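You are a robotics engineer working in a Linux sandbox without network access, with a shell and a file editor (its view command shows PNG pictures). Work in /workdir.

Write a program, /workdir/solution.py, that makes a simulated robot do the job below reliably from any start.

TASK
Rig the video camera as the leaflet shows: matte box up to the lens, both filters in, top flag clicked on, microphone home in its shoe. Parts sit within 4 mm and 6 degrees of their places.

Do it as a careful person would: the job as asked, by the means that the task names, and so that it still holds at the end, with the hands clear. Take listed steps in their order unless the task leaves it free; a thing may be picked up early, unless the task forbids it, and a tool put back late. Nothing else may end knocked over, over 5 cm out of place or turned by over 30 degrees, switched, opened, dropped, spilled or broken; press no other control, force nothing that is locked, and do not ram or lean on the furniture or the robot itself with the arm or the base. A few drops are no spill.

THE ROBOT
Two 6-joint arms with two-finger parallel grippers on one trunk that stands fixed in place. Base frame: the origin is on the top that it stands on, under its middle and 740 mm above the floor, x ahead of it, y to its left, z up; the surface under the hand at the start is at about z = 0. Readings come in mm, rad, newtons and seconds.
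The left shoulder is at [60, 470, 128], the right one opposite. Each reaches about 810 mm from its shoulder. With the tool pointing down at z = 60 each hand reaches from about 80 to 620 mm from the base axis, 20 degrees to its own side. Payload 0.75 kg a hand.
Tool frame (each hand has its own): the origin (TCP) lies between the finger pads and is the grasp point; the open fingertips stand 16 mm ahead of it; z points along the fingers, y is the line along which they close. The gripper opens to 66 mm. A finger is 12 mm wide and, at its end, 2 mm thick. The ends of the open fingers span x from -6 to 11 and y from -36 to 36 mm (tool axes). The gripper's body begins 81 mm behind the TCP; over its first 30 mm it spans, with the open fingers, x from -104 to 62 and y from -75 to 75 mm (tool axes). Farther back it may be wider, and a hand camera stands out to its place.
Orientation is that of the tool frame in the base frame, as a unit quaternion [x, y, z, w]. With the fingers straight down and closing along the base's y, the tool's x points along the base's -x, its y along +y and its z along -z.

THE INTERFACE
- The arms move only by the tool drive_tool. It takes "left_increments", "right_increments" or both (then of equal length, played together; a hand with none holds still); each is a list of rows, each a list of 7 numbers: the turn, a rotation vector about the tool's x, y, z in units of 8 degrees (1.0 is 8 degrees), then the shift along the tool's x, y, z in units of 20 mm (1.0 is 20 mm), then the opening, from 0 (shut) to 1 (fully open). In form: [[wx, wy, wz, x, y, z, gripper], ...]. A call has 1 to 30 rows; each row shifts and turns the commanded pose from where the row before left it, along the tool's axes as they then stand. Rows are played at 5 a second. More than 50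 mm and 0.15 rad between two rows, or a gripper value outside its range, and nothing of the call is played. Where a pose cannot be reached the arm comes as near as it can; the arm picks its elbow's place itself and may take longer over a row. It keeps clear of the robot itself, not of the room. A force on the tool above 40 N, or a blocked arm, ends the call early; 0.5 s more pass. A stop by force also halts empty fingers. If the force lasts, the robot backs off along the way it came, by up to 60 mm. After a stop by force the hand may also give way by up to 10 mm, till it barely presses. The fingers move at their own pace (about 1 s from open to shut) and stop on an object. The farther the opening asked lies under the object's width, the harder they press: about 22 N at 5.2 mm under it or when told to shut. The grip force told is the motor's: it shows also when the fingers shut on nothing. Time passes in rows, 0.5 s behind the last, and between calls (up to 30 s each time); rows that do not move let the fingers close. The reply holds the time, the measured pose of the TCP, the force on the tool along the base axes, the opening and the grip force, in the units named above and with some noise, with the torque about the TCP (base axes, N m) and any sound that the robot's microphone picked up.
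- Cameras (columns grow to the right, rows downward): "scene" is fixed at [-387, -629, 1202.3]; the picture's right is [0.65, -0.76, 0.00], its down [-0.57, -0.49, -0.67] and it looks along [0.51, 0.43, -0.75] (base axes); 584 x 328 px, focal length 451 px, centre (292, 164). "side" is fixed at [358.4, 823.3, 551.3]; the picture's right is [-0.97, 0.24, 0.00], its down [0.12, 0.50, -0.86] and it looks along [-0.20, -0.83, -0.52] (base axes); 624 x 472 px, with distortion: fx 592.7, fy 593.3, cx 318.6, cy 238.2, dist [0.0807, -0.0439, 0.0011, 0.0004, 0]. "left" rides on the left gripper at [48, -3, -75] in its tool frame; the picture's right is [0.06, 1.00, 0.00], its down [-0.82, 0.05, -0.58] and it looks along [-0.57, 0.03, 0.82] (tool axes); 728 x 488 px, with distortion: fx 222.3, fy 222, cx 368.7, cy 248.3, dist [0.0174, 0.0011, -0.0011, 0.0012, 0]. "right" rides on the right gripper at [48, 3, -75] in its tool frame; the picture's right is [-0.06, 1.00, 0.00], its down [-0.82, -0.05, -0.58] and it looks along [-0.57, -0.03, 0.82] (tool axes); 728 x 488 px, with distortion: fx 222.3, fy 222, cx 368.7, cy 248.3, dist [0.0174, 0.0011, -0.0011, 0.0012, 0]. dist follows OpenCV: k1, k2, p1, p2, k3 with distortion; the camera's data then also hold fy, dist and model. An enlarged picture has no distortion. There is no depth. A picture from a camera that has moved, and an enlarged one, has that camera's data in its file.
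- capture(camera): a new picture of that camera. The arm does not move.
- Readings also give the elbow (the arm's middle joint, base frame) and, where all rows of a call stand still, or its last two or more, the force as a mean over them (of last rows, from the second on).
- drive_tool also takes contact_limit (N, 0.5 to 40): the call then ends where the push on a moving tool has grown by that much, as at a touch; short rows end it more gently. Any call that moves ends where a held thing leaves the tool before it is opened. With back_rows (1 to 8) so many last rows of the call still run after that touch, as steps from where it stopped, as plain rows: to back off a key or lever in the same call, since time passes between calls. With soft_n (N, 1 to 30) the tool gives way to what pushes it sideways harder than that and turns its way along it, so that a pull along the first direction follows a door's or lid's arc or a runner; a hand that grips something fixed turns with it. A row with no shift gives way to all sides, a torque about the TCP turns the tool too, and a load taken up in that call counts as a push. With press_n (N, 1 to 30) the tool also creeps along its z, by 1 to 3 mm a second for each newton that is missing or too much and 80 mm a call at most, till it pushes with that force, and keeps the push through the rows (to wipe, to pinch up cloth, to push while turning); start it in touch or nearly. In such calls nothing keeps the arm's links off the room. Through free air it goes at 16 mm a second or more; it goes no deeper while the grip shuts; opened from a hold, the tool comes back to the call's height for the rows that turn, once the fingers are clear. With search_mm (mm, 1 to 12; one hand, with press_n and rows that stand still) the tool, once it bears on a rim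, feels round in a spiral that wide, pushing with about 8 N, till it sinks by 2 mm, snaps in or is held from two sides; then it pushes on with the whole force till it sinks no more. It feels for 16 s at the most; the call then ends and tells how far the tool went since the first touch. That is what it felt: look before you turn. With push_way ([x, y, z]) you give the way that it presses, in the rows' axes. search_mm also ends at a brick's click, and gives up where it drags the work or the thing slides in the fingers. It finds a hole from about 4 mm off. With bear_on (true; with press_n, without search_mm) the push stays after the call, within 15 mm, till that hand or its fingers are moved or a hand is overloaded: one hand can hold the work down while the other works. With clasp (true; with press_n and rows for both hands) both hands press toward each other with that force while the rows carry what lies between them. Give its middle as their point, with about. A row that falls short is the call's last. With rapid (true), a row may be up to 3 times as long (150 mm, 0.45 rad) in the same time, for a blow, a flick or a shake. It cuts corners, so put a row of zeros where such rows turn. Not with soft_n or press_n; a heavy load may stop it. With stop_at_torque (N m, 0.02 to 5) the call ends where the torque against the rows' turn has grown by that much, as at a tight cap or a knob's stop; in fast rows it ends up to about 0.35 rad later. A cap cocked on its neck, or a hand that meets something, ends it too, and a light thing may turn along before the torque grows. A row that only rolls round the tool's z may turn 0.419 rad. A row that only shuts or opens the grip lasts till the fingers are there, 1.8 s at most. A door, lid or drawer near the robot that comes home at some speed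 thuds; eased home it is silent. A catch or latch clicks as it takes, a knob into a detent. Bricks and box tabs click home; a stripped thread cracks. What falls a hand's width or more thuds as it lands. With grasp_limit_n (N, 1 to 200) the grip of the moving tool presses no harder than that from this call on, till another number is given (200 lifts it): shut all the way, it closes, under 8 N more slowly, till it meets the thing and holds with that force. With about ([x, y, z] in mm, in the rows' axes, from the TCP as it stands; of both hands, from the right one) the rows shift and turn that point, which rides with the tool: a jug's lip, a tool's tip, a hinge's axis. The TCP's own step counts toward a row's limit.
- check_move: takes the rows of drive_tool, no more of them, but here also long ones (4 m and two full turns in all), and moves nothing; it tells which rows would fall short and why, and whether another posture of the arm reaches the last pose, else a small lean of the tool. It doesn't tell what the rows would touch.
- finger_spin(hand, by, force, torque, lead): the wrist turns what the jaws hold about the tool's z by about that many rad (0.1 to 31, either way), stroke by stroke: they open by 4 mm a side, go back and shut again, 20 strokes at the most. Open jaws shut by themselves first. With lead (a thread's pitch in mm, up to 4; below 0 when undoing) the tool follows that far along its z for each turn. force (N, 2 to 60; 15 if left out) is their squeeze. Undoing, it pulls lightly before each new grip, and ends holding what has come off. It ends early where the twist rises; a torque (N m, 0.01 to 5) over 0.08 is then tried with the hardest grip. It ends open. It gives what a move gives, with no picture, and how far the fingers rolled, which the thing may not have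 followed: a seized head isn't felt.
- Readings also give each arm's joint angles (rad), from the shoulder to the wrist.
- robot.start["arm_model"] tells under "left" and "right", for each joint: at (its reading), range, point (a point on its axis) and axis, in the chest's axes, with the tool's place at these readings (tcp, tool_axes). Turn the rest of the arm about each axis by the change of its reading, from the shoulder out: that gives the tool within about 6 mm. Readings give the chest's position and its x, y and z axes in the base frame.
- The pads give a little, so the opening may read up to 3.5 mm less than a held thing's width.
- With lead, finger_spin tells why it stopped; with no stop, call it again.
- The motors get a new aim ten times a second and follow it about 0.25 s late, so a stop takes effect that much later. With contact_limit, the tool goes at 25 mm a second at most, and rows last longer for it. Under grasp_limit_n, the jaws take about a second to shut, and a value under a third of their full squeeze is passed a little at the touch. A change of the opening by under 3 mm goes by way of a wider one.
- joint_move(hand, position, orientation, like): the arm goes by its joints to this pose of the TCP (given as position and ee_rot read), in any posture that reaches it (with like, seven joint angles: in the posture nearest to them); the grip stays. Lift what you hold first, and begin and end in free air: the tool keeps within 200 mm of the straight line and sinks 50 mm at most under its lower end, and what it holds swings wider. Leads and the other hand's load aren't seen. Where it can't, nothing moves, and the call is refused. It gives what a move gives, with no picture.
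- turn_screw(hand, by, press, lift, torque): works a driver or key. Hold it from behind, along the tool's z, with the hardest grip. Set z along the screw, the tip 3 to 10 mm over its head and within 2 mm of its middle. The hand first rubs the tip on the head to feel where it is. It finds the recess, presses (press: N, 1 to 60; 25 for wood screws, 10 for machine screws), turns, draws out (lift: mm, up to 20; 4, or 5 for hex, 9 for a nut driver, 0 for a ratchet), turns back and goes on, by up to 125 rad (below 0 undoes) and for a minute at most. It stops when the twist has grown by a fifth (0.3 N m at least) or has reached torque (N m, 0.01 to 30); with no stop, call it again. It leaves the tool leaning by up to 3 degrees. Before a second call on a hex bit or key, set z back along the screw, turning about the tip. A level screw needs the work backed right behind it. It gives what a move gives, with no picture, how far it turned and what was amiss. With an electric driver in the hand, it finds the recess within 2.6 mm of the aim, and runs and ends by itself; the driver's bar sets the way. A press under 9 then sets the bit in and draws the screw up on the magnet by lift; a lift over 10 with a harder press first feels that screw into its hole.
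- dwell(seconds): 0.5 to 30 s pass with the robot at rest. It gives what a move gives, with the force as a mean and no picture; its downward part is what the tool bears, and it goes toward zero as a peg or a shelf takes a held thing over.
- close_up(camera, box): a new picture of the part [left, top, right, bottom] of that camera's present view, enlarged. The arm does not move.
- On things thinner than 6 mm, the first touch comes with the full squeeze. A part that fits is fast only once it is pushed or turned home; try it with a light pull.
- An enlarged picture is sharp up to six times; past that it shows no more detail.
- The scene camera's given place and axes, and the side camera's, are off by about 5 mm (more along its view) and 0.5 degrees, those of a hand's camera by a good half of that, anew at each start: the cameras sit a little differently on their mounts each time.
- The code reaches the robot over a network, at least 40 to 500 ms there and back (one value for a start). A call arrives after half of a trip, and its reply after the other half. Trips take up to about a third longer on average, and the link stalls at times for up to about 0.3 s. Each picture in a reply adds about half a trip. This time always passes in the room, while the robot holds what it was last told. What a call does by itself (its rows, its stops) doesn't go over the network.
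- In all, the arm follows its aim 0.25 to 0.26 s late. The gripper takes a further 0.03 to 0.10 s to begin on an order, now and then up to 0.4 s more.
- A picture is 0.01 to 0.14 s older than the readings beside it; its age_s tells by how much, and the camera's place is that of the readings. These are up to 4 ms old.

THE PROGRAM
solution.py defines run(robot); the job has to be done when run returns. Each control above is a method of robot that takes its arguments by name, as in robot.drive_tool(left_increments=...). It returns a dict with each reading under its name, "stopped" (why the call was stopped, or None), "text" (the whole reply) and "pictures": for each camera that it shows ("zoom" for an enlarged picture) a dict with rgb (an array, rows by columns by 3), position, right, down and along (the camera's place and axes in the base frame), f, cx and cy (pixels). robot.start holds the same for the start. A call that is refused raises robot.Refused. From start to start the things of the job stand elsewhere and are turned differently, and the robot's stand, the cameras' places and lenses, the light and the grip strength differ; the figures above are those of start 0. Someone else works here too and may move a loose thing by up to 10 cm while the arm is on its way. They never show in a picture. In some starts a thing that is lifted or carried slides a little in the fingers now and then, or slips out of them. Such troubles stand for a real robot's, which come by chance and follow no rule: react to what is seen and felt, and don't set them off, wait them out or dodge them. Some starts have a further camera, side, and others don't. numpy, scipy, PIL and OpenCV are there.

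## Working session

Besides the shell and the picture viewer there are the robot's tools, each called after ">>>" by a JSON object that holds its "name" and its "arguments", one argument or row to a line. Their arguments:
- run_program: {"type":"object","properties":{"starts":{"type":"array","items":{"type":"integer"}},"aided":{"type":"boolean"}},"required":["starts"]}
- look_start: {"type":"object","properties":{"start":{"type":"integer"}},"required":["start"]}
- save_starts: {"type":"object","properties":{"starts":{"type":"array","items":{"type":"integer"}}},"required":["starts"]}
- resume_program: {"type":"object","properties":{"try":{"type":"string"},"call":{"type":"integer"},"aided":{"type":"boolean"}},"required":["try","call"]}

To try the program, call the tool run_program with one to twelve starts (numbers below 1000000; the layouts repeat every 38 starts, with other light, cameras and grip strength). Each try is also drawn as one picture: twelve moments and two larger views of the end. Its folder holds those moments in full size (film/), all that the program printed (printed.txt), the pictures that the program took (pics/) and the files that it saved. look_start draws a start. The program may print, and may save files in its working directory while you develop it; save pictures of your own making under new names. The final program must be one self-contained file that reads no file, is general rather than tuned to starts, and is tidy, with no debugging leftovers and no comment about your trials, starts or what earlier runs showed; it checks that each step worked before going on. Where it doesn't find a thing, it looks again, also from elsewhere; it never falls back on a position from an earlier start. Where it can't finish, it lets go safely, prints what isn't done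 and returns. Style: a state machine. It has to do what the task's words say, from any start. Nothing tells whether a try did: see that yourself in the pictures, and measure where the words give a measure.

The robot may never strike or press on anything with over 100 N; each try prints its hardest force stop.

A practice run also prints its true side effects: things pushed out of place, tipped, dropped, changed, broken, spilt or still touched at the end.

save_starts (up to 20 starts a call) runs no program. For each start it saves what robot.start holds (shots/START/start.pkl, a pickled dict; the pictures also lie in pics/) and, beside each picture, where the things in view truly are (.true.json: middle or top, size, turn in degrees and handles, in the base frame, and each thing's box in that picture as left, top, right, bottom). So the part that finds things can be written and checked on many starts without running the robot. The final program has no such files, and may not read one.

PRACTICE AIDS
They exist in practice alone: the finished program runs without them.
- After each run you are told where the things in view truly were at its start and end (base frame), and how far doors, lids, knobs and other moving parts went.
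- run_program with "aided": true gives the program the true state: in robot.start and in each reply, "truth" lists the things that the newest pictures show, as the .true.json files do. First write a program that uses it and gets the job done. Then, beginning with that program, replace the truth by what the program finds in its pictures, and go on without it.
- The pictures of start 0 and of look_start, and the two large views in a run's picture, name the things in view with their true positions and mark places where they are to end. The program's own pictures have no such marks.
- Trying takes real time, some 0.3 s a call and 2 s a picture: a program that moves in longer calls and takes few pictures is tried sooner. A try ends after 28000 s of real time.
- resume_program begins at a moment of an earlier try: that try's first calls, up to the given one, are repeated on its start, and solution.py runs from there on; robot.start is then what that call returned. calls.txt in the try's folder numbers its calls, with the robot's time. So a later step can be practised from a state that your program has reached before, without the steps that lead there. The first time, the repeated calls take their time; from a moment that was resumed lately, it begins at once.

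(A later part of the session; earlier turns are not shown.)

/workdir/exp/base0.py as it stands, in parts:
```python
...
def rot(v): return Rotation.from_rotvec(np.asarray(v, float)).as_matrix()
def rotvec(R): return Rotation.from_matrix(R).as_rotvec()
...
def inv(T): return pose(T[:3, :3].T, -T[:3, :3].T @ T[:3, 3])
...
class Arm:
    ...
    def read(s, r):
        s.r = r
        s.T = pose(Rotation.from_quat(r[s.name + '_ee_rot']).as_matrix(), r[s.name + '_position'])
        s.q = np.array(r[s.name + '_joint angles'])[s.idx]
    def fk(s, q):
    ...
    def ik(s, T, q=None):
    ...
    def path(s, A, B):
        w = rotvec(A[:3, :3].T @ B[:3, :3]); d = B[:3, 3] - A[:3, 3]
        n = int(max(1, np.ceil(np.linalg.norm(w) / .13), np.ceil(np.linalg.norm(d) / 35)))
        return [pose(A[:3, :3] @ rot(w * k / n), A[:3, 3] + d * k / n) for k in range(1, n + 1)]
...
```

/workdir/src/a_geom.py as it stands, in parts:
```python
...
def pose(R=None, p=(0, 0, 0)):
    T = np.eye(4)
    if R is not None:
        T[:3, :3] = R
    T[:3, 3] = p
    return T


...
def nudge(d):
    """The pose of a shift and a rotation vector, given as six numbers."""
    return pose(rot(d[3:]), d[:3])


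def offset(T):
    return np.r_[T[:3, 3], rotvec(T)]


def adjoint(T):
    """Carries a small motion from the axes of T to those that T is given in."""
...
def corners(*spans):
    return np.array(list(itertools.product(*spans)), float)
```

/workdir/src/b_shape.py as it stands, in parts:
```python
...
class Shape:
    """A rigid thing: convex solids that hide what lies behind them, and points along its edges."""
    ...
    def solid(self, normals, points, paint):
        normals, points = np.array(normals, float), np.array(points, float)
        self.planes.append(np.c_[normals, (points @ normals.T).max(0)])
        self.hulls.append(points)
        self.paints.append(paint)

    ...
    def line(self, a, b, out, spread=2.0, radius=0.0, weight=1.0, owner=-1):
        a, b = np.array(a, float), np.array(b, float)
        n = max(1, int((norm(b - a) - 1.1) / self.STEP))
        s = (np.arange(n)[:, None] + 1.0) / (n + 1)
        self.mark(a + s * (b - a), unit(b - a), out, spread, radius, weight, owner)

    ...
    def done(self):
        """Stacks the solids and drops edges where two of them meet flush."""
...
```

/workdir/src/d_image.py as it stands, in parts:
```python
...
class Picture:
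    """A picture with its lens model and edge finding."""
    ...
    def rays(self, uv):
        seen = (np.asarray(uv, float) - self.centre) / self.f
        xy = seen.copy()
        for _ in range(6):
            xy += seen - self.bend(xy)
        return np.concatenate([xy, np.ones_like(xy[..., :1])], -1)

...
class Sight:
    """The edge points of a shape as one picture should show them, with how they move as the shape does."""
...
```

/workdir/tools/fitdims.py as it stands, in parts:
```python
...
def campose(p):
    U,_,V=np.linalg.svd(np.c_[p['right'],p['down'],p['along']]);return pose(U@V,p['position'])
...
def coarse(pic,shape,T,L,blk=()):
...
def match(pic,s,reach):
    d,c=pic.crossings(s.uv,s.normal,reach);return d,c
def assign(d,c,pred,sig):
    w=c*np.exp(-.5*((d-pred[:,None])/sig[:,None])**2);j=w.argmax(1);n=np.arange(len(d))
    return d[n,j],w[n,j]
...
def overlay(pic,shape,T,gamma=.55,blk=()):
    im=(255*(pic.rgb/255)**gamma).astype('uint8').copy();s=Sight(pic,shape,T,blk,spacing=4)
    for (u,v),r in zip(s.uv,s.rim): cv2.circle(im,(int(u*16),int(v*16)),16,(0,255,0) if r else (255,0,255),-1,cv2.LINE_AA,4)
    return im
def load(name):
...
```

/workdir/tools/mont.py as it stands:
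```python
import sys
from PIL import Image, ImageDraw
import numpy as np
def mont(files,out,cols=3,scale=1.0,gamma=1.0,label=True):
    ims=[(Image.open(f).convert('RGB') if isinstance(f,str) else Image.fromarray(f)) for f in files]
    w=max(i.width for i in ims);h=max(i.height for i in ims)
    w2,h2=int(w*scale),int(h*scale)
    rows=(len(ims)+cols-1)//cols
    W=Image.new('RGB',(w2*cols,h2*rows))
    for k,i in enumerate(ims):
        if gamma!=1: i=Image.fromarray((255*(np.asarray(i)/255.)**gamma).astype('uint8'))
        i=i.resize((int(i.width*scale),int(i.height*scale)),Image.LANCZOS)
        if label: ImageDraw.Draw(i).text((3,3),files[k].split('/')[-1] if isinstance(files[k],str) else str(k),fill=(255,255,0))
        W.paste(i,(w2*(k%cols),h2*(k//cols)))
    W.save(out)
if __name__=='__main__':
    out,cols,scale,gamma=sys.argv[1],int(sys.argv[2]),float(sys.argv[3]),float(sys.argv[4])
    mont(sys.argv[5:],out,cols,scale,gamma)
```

```bash
cd /workdir && cat > tools/ident.py <<'E'
exec(open('/workdir/exp/base0.py').read())
import glob,sys
from types import SimpleNamespace as NS
sys.path.insert(0,'tools');from mont import mont
np.set_printoptions(suppress=True,precision=1,linewidth=200)
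ims=[]
for st in(8,4):
    LOG,PICS=pickle.load(open(sorted(glob.glob(f'runs/*_start{st}/log.pkl'))[-1],'rb'))
    a=Arm(NS(start=pickle.load(open(f'shots/{st}/start.pkl','rb'))),'right')
    E=[];TA=[];DQ=[];q0=a.q
    for tag,C,T,q,r in LOG:
        qc=a.ik(C,q);qm=a.ik(T,q);J=a.fk(q)[1];tau=J.T@np.r_[np.array(r['right_wrist_force'])/1000,np.array(r['right_wrist_torque'])/200]
        if tag=='rand': E.append(qm-qc);TA.append(tau);DQ.append(qm-q0)
        if tag!='rand' and st==8 and tag!='grip': print(tag,1000*(qm-qc),T[:3,3]-C[:3,3],1000*(q-qm))
        q0=qm
    E,TA,DQ=map(np.array,(E,TA,DQ))
    for j in range(6):
        up=DQ[:,j]>.004;dn=DQ[:,j]<-.004
        print(st,j,'lag up %.1f+-%.1f down %.1f+-%.1f'%tuple(1000*np.array([E[up,j].mean(),E[up,j].std(),E[dn,j].mean(),E[dn,j].std()])),'kp',np.polyfit(E[:,j],TA[:,j],1))
    if st==8: ims=[PICS[0][2]['rgb']]+[p[3]['rgb'] for p in PICS]
mont([ims[i] for i in (0,1,2,3,5,6)],'view/a.png',3,.85,.55)
E
python3 tools/ident.py
```

```text
go [-1.2  1.8  4.5 -1.5  6.4 -3.2] [-1.3 -1.6 -1.9] [-0.8  0.4 -0.8 -1.   0.4  1.1]
still [-4.  -0.6  6.2 -4.5 -2.7  2.3] [ 0.5 -2.2 -1.7] [ 0.2 -0.3 -0.6  0.9 -0.4  0.5]
still [-3.9 -0.2  5.8 -4.5 -2.6  2.4] [ 0.6 -2.1 -1.7] [ 0.1 -0.8 -0.2  0.9 -0.5  0.4]
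still [-3.8 -0.2  5.4 -4.5 -2.3  2.3] [ 0.6 -2.1 -1.6] [ 1.1  1.2  0.2  0.9 -0.8  0.4]
still [-3.6  0.   4.9 -4.5 -2.   2.6] [ 0.6 -2.  -1.5] [ 0.8  1.  -0.3  0.9 -1.2  0.1]
still [-2.8 -0.6  5.6 -5.5 -3.7  3.3] [ 0.7 -1.9 -1.5] [ 0.1  1.7 -1.   1.9  0.6 -0.6]
dith0.008 [ 7.   7.  -1.3 -9.7  7.2  4.6] [-0.5  0.1 -1.9] [-1.3 -0.2  0.2  0.5 -0.2 -2. ]
dith0.008 [ 3.4  6.6 -0.3 -6.1  3.3  5.9] [ 0.1 -0.1 -2.1] [-1.1  0.6 -0.6  0.4 -1.  -2. ]
dith0.008 [ 3.9  7.7 -0.  -6.2  6.2  3.5] [-0.3 -0.2 -2.4] [ 0.3  0.5  0.3  0.9 -1.  -1.6]
dith0.008 [ 4.  11.2 -1.9 -4.6  3.8 -0.3] [ 0.6  0.8 -2.9] [-0.2 -0.7  0.4  0.2 -1.   0.4]
dith0.008 [ 3.4 11.4 -5.5 -8.1  5.4  6.4] [ 1.4  0.3 -2. ] [-0.6 -0.3 -0.7  0.3 -1.3 -1.2]
dith0.008 [ 3.6 11.  -3.6 -7.9  4.1  7. ] [ 1.2  0.2 -2.3] [-0.6 -0.9  0.7  0.2 -1.8 -1.2]
dith0.014 [ 7.1  7.1 -0.3 -7.3  4.4  8.2] [-0.4  0.7 -2.1] [ 1.  -0.2 -0.4 -0.7  0.3 -1.1]
dith0.014 [ 4.2  6.4 -1.6 -7.7  6.3  5.2] [-0.1 -0.3 -1.5] [-0.4  0.3  0.1 -0.5 -0.9  0.1]
dith0.014 [  4.1   8.8  -1.4 -10.5   1.9   6.4] [ 1.1 -0.3 -2.4] [ 1.  -1.3  0.9  0.7  0.  -1.9]
dith0.014 [ 6.7 11.9 -4.3 -8.7  0.8  8. ] [ 1.4  1.5 -2.6] [ 1.1 -0.9 -0.7  0.2 -0.9 -0.9]
dith0.014 [ 4.3  8.9 -4.5 -7.7  5.7  6.6] [ 0.7  0.3 -1.5] [-0.6 -0.3  1.8  1.4 -1.6 -1.9]
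dith0.014 [  5.3  11.5  -2.8 -10.9   1.6   7.7] [ 1.5  0.4 -2.7] [ 0.1 -0.7 -0.7  1.2  0.7 -0.1]
dith0.02 [-0.1  8.4 -0.1 -9.1  2.   0.9] [ 1.4 -1.3 -2.6] [-1.5 -1.7  1.2  1.5 -1.4 -0.7]
dith0.02 [ 1.8 15.8 -7.2 -8.5  0.9  1.7] [ 3.1  0.5 -3. ] [ 0.1  0.4  0.8  0.1 -0.5 -0.8]
dith0.02 [  5.    5.9   0.6 -11.    4.    8.7] [ 0.1 -0.7 -2.1] [ 0.7 -0.4  0.4  0.  -0.6 -0.8]
dith0.02 [ 2.9 10.9 -4.2 -7.9  2.8  0.5] [ 1.6  0.3 -2.3] [-0.8 -1.2  1.  -1.3 -0.8 -0.9]
dith0.02 [ 4.1  8.7 -1.6 -5.1  2.7  4.3] [ 0.5  0.6 -2.2] [ 0.8  0.3 -0.1 -0.8  0.6  0.4]
dith0.02 [ 4.8  7.6  0.7 -6.2  3.5  4.5] [-0.1  0.3 -2.7] [ 1.1 -0.4 -0.2 -0.9 -0.9  1.6]
go [  4.6   0.2 -11.7  -0.8   0.5   8.2] [2.2 1.9 2.6] [-0.1  0.4  0.8  0.7 -0.   0.3]
8 0 lag up -0.9+-3.0 down 8.3+-2.3 kp [36.7 -0.1]
8 1 lag up -0.7+-2.7 down 14.8+-2.6 kp [-7.6  0.3]
8 2 lag up -7.1+-3.9 down 8.6+-3.2 kp [228.3  -0.1]
8 3 lag up -10.3+-2.6 down -5.8+-2.0 kp [-28.   -0.2]
8 4 lag up -0.6+-2.1 down 3.9+-3.1 kp [-85.5   0.1]
8 5 lag up -1.8+-3.2 down 9.5+-3.5 kp [11.3 -0. ]
4 0 lag up -1.1+-1.9 down 6.6+-2.7 kp [37.8 -0.1]
4 1 lag up -2.0+-2.1 down 14.9+-2.4 kp [-7.8  0.3]
4 2 lag up -4.3+-3.1 down 10.7+-3.5 kp [232.7  -0.5]
4 3 lag up -10.4+-2.6 down -7.3+-2.3 kp [-18.7  -0.1]
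4 4 lag up -1.5+-3.5 down 1.4+-3.2 kp [-49.3  -0. ]
4 5 lag up -1.0+-3.5 down 8.1+-3.3 kp [11.6 -0. ]
```

View /workdir/view/a.png

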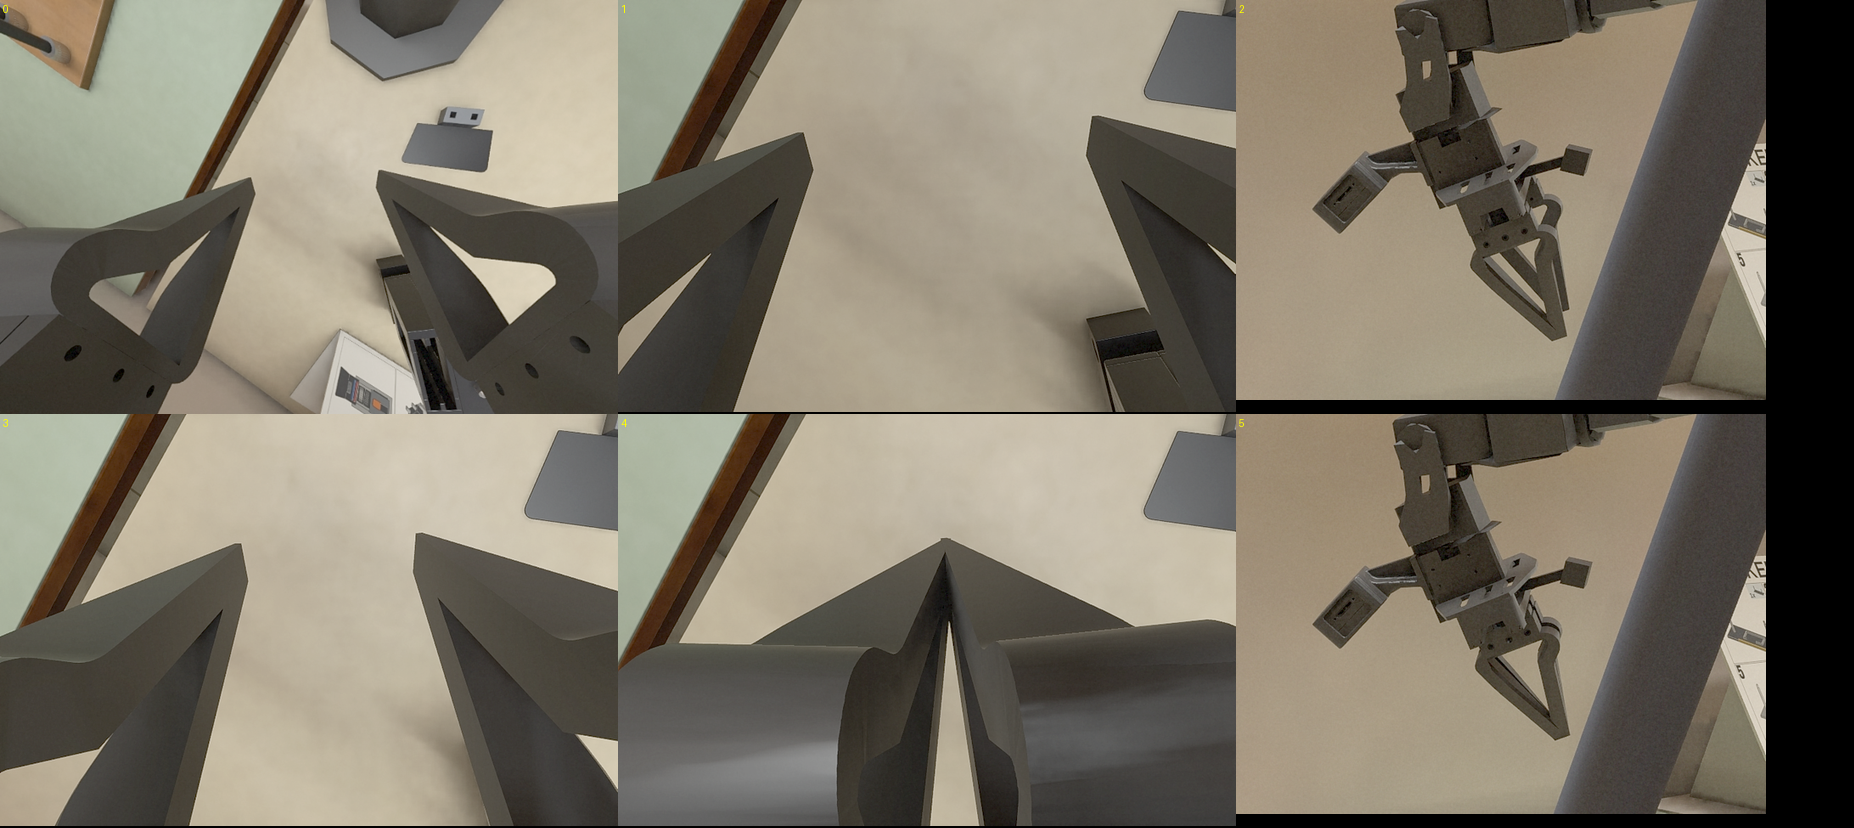

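```bash
cd /workdir && cat > tools/ident2.py <<'E'
exec(open('/workdir/exp/base0.py').read())
import glob,sys
from types import SimpleNamespace as NS
np.set_printoptions(suppress=True,precision=1,linewidth=200)
for st in(8,4):
    LOG,PICS=pickle.load(open(f'runs/007_start{st}/log.pkl','rb'))
    a=Arm(NS(start=pickle.load(open(f'shots/{st}/start.pkl','rb'))),'right')
    for conv in(0,.5,1):
        prev=a.T;cm=a.T;E=[];TA=[];DQ=[];q0=a.q;DI=[];FF=[];PE=[]
        for tag,C,T,q,r in LOG:
            D=inv(prev)@C;prev=C
            if tag!='go': D[:3,3]=rot(rotvec(D[:3,:3])*conv)@D[:3,3]
            cm=cm@D
            qc=a.ik(cm,q);qm=a.ik(T,q);J=a.fk(q)[1];tau=J.T@np.r_[np.array(r['right_wrist_force'])/1000,np.array(r['right_wrist_torque'])/200]
            if tag=='rand': E.append(qm-qc);TA.append(tau);DQ.append(qm-q0);FF.append(r['right_wrist_force']);PE.append(T[:3,3]-cm[:3,3])
            if tag[:4]=='dith': DI.append(np.r_[T[:3,3]-cm[:3,3],r['right_mean force']])
            q0=qm
        E,TA,DQ,DI=map(np.array,(E,TA,DQ,DI))
        print(st,conv,'scatter',1000*np.array([np.hypot(E[DQ[:,j]>.004,j].std(),E[DQ[:,j]<-.004,j].std())/1.41 for j in range(6)]),'dither',DI.mean(0),DI.std(0)*10)
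    if st==8:
      for k in range(14): print(1000*DQ[k],1000*E[k],TA[k]*10,FF[k],PE[k])
E
python3 tools/ident2.py
```

```text
Traceback (most recent call last):
  File "/workdir/tools/ident2.py", line 16, in <module>
    if tag[:4]=='dith': DI.append(np.r_[T[:3,3]-cm[:3,3],r['right_mean force']])
                                                         ~^^^^^^^^^^^^^^^^^^^^
KeyError: 'right_mean force'
```

```bash
cd /workdir && sed -i "s/r\['right_mean force'\]/r['right_wrist_force']/" tools/ident2.py && python3 tools/ident2.py
```

```text
8 0 scatter [2.7 2.7 3.6 2.3 2.7 3.4] dither [ 0.7  0.2 -2.3  0.7  0.7 -0.2] [ 9.2  5.8  4.  25.4 15.8 17.2]
8 0.5 scatter [4.  4.3 7.5 2.4 4.8 4.8] dither [ 2.1  1.4  0.3  0.7  0.7 -0.2] [ 9.6  8.3  4.4 25.4 15.8 17.2]
8 1 scatter [ 6.   6.7 13.4  2.4  8.3  6.8] dither [ 3.5  2.7  2.8  0.7  0.7 -0.2] [12.5 13.5  6.1 25.4 15.8 17.2]
[  5.4  49.1 -44.2   0.3  14.   11.4] [ 5.9  2.7  2.7 -5.6 -0.1 -0.2] [ 0.3  8.6 29.6 -1.3 13.6 -1.3] [-6.2, -4.3, -5.4] [-0.6  0.6 -1.7]
[ -4.4 -32.6  39.7  13.  -20.1   1.8] [ 11.   19.2 -13.8 -11.1   6.8  10. ] [  3.3  -2.  -23.6   1.8 -13.5  -0.2] [5.7, 4.8, 3.4] [ 2.2  2.9 -2.1]
[ -1.3 -21.6   9.7  -4.   -9.1 -19.3] [ 2.4 17.1 -8.  -8.4  4.   8.7] [ -1.7   1.  -21.9   0.4 -14.5   0.9] [6.6, 3.9, 2.6] [ 2.7  0.6 -3.1]
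[  4.3   6.2   1.2   0.9 -24.7  14.2] [-4.4 -2.2 -5.8 -6.8  7.3 -2.5] [-3.  -6.5 -0.3 -1.7  4.6 -0.7] [-1.0, -2.0, 1.6] [ 1.  -2.6  2.4]
[-20.3 -39.7  40.3  19.2 -58.4 -27.2] [ 10.1  14.7 -12.7 -13.4  10.5  11.9] [  2.6  -2.3 -23.7   1.8 -14.    0.5] [5.5, 4.6, 3.3] [ 1.4  1.5 -1. ]
[  96.4   12.1   -3.9 -107.7   85.9   88.8] [ 3.8 -1.3  4.8 -8.8  2.4  3.1] [-4.1  6.4 22.7 -1.6 10.1 -0.9] [-3.6, -4.4, -4.2] [-0.9 -1.4 -0.9]
[-80.9 -11.7  -3.3  57.7 -32.5 -60.3] [12.5 15.2 -2.1 -9.3  6.1 15.6] [ 5.5 10.7  6.5  3.9 -2.5  0.9] [0.0, 2.4, -3.0] [-0.3  2.3 -4.1]
[  6.9  14.6 -21.6   1.9  17.7  -1.4] [-1.4  0.5  3.1 -6.7  1.1  1.5] [-1.8  5.7 25.2 -1.7 12.1 -0.6] [-5.2, -4.1, -4.5] [ 0.3 -1.9 -1.1]
[  1.5  62.1 -66.4  11.   66.1   5.3] [ 6.5  2.6 -0.4 -8.4  7.1  0.5] [-0.6  3.7 23.1 -0.9 12.  -0.8] [-5.5, -4.0, -3.9] [-1.1 -0.2 -0.7]
[ -0.3 -49.8  57.2 -37.  -49.8  19.3] [  4.8  16.5 -16.   -6.4  11.1   1.1] [ -0.1  -0.2 -23.3  -0.8 -14.5  -1. ] [6.8, 3.7, 3.1] [ 2.2  1.7 -0.4]
[ -5.4  33.5 -39.1  36.9  26.2 -58.9] [ 12.    3.9  -2.7 -11.9  10.5  11.1] [ 2.9  6.2 24.2  2.  11.5  1. ] [-6.0, -2.3, -4.4] [-1.8  0.7 -0.4]
[20.4 -1.4  1.6  2.7  7.7  0.5] [  4.8   5.1  -7.2 -12.3   6.5   3.9] [ 1.3 -2.2  3.2  0.2  2.4 -0.6] [-1.6, -0.8, -0.3] [ 1.1 -0.4  0.5]
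[-28.5 -25.4  10.2  27.6   2.7  22.7] [ 10.9  18.9 -15.9 -11.4   5.6   2.9] [  0.1  -1.5 -25.4  -0.4 -15.5  -0.9] [6.9, 4.1, 3.6] [ 2.8  3.1 -1.2]
[ -4.8 -12.   17.2 -31.1 -21.1  11.9] [ 11.   21.5 -18.3  -5.8   9.1   5.5] [  2.1  -1.  -24.7   1.4 -14.7  -1. ] [6.6, 4.4, 3.6] [ 2.4  4.1 -1.2]
4 0 scatter [2.4 2.2 3.3 2.5 3.4 3.4] dither [ 0.6 -0.3 -2.  -0.  -0.2 -0.8] [ 5.   6.7  4.4 27.1 15.7 19.7]
4 0.5 scatter [3.3 3.3 7.2 2.5 5.9 4.6] dither [ 2.1  1.   0.5 -0.  -0.2 -0.8] [ 7.5  8.5  4.9 27.1 15.7 19.7]
4 1 scatter [ 5.1  5.6 13.1  2.5  9.4  6.4] dither [ 3.4  2.2  3.  -0.  -0.2 -0.8] [12.1 13.3  6.5 27.1 15.7 19.7]
```

```bash
cd /workdir && export OMP_NUM_THREADS=1 OPENBLAS_NUM_THREADS=1 && cat > tools/finger.py <<'E'
from fitdims import *
LOG,PICS=pickle.load(open('/workdir/runs/007_start8/log.pkl','rb'))
g,T,full,z=PICS[0];M=inv(T)@campose(z);pic=Picture(z);print(M)
def bp(pic,uv,y):
    r=pic.rays(uv)@M[:3,:3].T;return M[:3,3]+r*((y-M[1,3])/r[:,1])[:,None]
print(bp(pic,(np.array([(803,133),(813,169),(735,410),(778,198),(618,316)])-[618,0])/.85,-33))
print(bp(pic,(np.array([(1093,116),(1086,156),(1190,410),(1121,180),(1236,243)])-[618,0])/.85,33))
print(bp(Picture(full),np.array([(187,372),(130,232),(90,228),(52,290),(60,318),(175,382)])/.85,-33))
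def fing(d,gap):
    d=NS(**d);s=Shape();s.solid([X,-X,Y,-Y,Z,-Z],corners((-1,1),(-1,1),(-200,-201)),'black')
    for g in(-1,1):
        P=lambda x,y,z:(x,g*(y+gap/2+d.y0),z)
        s.line(P(d.bx,0,d.tz),P(d.cx,0,-45),-g*Y,3.)
        s.line(P(d.ax,0,d.tz2),P(d.bx,0,d.tz),-g*Y,3.)
        s.line(P(d.ax,d.ay,d.tz2),P(d.ex,d.ey,-20),-g*Y,3.)
        s.line(P(d.hx0,0,-12),P(d.hx1,0,-30),-g*Y,3.)
    s.done();s.contour=lambda eye:(s.rows[:,:3],np.ones(len(s.rows),bool),np.ones(len(s.rows),bool));return s
V=[]
for st in range(38):
    S=pickle.load(open(f'/workdir/shots/{st}/start.pkl','rb'))
    for h in('left','right'):
        T=pose(Rotation.from_quat(S[h+'_ee_rot']).as_matrix(),S[h+'_position']);C=inv(campose(S['pictures'][h]))@T
        V.append(NS(h=h,T0=C,T=C,pics=[(Picture(S['pictures'][h]),66.)]))
for st in(8,4):
    PICS=pickle.load(open(f'/workdir/runs/007_start{st}/log.pkl','rb'))[1];C=inv(campose(PICS[0][3]))@PICS[0][1]
    V.append(NS(h='right',T0=C,T=C,pics=[(Picture(p[3]),round(p[0]*2)/2) for p in PICS if p[2] is not None and p[0]>30]))
for h in('left','right'):
    Ms=[inv(v.T0) for v in V if v.h==h];print(h,np.mean([offset(m) for m in Ms],0).round(4).tolist())
d=dict(bx=-5,cx=-27,ax=5,ay=1.5,ex=12,ey=16,hx0=3,hx1=7,y0=0,tz=16,tz2=16)
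keys=[k for k in d if k!='y0']
for v in V: v.T=coarse(v.pics[0][0],fing(d,66),v.T0,np.diag([2.5,2.5,2.5,.002,.002,.002]))
for sg in[2,2,1.5,1.5,1,1,1,.7,.7,.5,.5,.5,.4,.4]:
    n=len(keys);H=np.zeros((n+6*len(V),)*2);g=np.zeros(len(H));SH={gp:(fing(d,gp),[fing({**d,k:d[k]+1e-5},gp) for k in keys]) for gp in(66.,40.)}
    for j,v in enumerate(V):
        ix=np.r_[:n,n+6*j:n+6*j+6];A=adjoint(v.T);Wp=np.diag(1/np.array([2]*3+[.004]*3)**2)
        H[np.ix_(ix[n:],ix[n:])]+=A.T@Wp@A;g[ix[n:]]-=A.T@Wp@offset(v.T@inv(v.T0))
        for pic,gp in v.pics:
            sh,alt=SH[gp];s=Sight(pic,sh,v.T,spacing=3)
            Jd=np.stack([((a.rows[s.index,:3]-s.points)/1e-5*s.across[:,:3]).sum(1) for a in alt],1)
            sig=np.maximum(1.2,sg*s.scale);dd,c=match(pic,s,int(2.5*sig.max())+2);y,w=assign(dd,c,np.zeros(len(s)),sig)
            v.q=w.mean();v.rms=np.sqrt((w*y*y).sum()/w.sum());W=w/.25;J=np.c_[Jd,s.across];H[np.ix_(ix,ix)]+=J.T@(J*W[:,None]);g[ix]+=J.T@(W*y)
    H[range(n),range(n)]+=.1;x=np.linalg.solve(H,g)
    for k,e in zip(keys,x): d[k]=round(float(d[k]+e),3)
    for j,v in enumerate(V): v.T=v.T@nudge(x[n+6*j:n+6*j+6])
print(d);print(np.array([v.q for v in V]),np.median([v.rms for v in V]),V[-1].rms)
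E=np.array([offset(v.T0@inv(v.T)) for v in V if v.q>.7]);print(E.mean(0),E.std(0)*[1,1,1,57,57,57],abs(E).max(0))
mont([overlay(V[i].pics[k][0],fing(d,V[i].pics[k][1]),V[i].T) for i,k in((0,0),(10,0),(-2,1))],'/workdir/view/a.png',3,.85)
E
python3 tools/finger.py
```

```text
[[ -0.06  -0.82  -0.57  47.17]
 [  1.    -0.05  -0.04   2.81]
 [  0.    -0.57   0.82 -75.14]
 [  0.     0.     0.     1.  ]]
[[  5.93 -33.    17.64]
 [ -3.9  -33.    17.84]
 [-13.87 -33.   -38.91]
 [  2.08 -33.    -4.17]
 [ 14.63 -33.   -45.12]]
[[  7.96  33.    13.62]
 [ -2.32  33.    14.39]
 [-11.09  33.   -42.67]
 [  3.92  33.    -6.73]
 [ 15.1   33.   -38.53]]
[[-12.61 -33.   -58.6 ]
 [ 25.35 -33.   -47.99]
 [ 29.87 -33.   -52.16]
 [ 25.91 -33.   -60.1 ]
 [ 22.2  -33.   -61.88]
 [ -9.56 -33.   -61.19]]
left [47.6334, -3.2172, -75.5431, -0.49, -0.4618, 1.4589]
right [47.5515, 2.8376, -75.2176, -0.4693, -0.498, 1.5746]
{'bx': -1.64, 'cx': -11.989, 'ax': 8.04, 'ay': 2.066, 'ex': 16.506, 'ey': 13.596, 'hx0': 6.035, 'hx1': 10.942, 'y0': 0, 'tz': 16.068, 'tz2': 15.961}
[0.97 0.98 0.69 0.99 0.95 0.96 0.97 0.97 0.99 0.99 0.93 0.99 0.96 0.98 0.98 0.99 0.99 1.   0.99 0.99 0.99 0.99 0.57 0.97 0.99 1.   0.99 0.99 0.99 0.96 0.75 0.97 0.95 0.96 0.98 0.89 0.99 0.97 0.97
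 0.89 0.98 0.99 0.94 0.96 0.99 0.99 0.96 0.98 0.98 0.99 0.99 0.99 0.99 1.   0.98 0.93 0.6  0.98 0.99 0.98 0.96 0.96 0.99 0.98 0.99 0.99 0.98 0.99 0.59 0.93 0.99 0.91 0.99 0.95 0.9  0.98 0.56 0.58] 0.1870544219906981 1.7500941768125824
[ 0.09 -0.12  0.66  0.   -0.   -0.  ] [1.56 1.47 2.62 0.26 0.32 0.2 ] [4.22 4.24 7.34 0.01 0.01 0.01]
```

View /workdir/view/a.png

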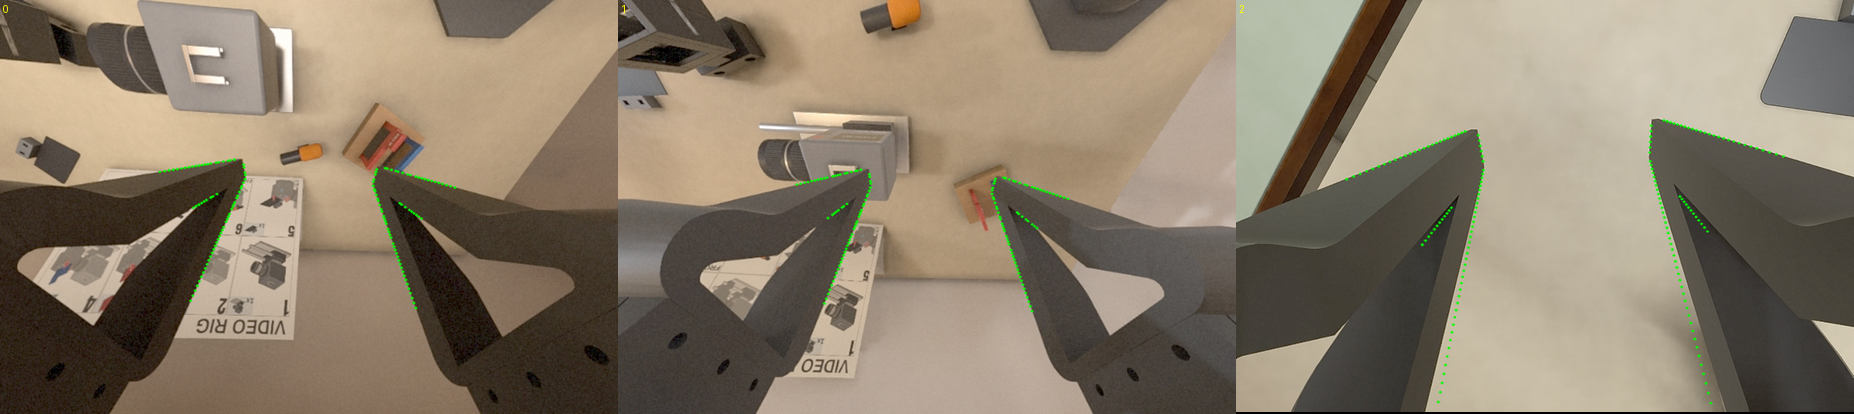

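```bash
cd /workdir && export OMP_NUM_THREADS=1 OPENBLAS_NUM_THREADS=1 && sed -i 's/P(d.cx,0,-45)/P(d.cx,d.cy,-45)/; s/P(d.hx0,0,-12),P(d.hx1,0,-30)/P(d.hx0,d.cy*28\/61,-12),P(d.hx1,d.cy*46\/61,-30)/; s/^d=dict(bx.*/d=dict(bx=-1.6,cx=-16,cy=2.5,ax=8,ay=2,ex=15,ey=15,hx0=4.5,hx1=9,y0=0,tz=16,tz2=16)/; s/^keys=.*/keys=list(d)/' tools/finger.py && python3 tools/finger.py | tail -4
```

```text
{'bx': -1.348, 'cx': -22.714, 'cy': 5.812, 'ax': 8.249, 'ay': 2.544, 'ex': 15.476, 'ey': 17.091, 'hx0': 4.082, 'hx1': 7.843, 'y0': -0.012, 'tz': 14.977, 'tz2': 14.868}
[0.97 0.97 0.97 0.99 0.93 0.95 0.97 0.97 0.98 0.99 0.92 0.98 0.96 0.97 0.97 0.99 0.99 0.99 0.99 0.98 0.98 0.98 0.97 0.96 0.98 0.99 0.99 0.98 0.98 0.96 0.99 0.96 0.95 0.96 0.98 0.89 0.98 0.97 0.97
 0.9  0.96 0.98 0.93 0.97 0.98 0.99 0.95 0.99 0.98 0.99 0.98 0.99 0.98 0.99 0.98 0.93 0.98 0.97 0.99 0.97 0.96 0.95 0.99 0.98 0.99 0.98 0.97 0.98 0.98 0.93 0.98 0.92 0.99 0.95 0.88 0.98 0.99 0.99] 0.19790498302840195 0.34552227110006195
[ 0.05  0.17 -0.22 -0.   -0.   -0.  ] [1.58 1.68 2.84 0.15 0.23 0.16] [4.39 4.87 8.93 0.01 0.01 0.01]
```

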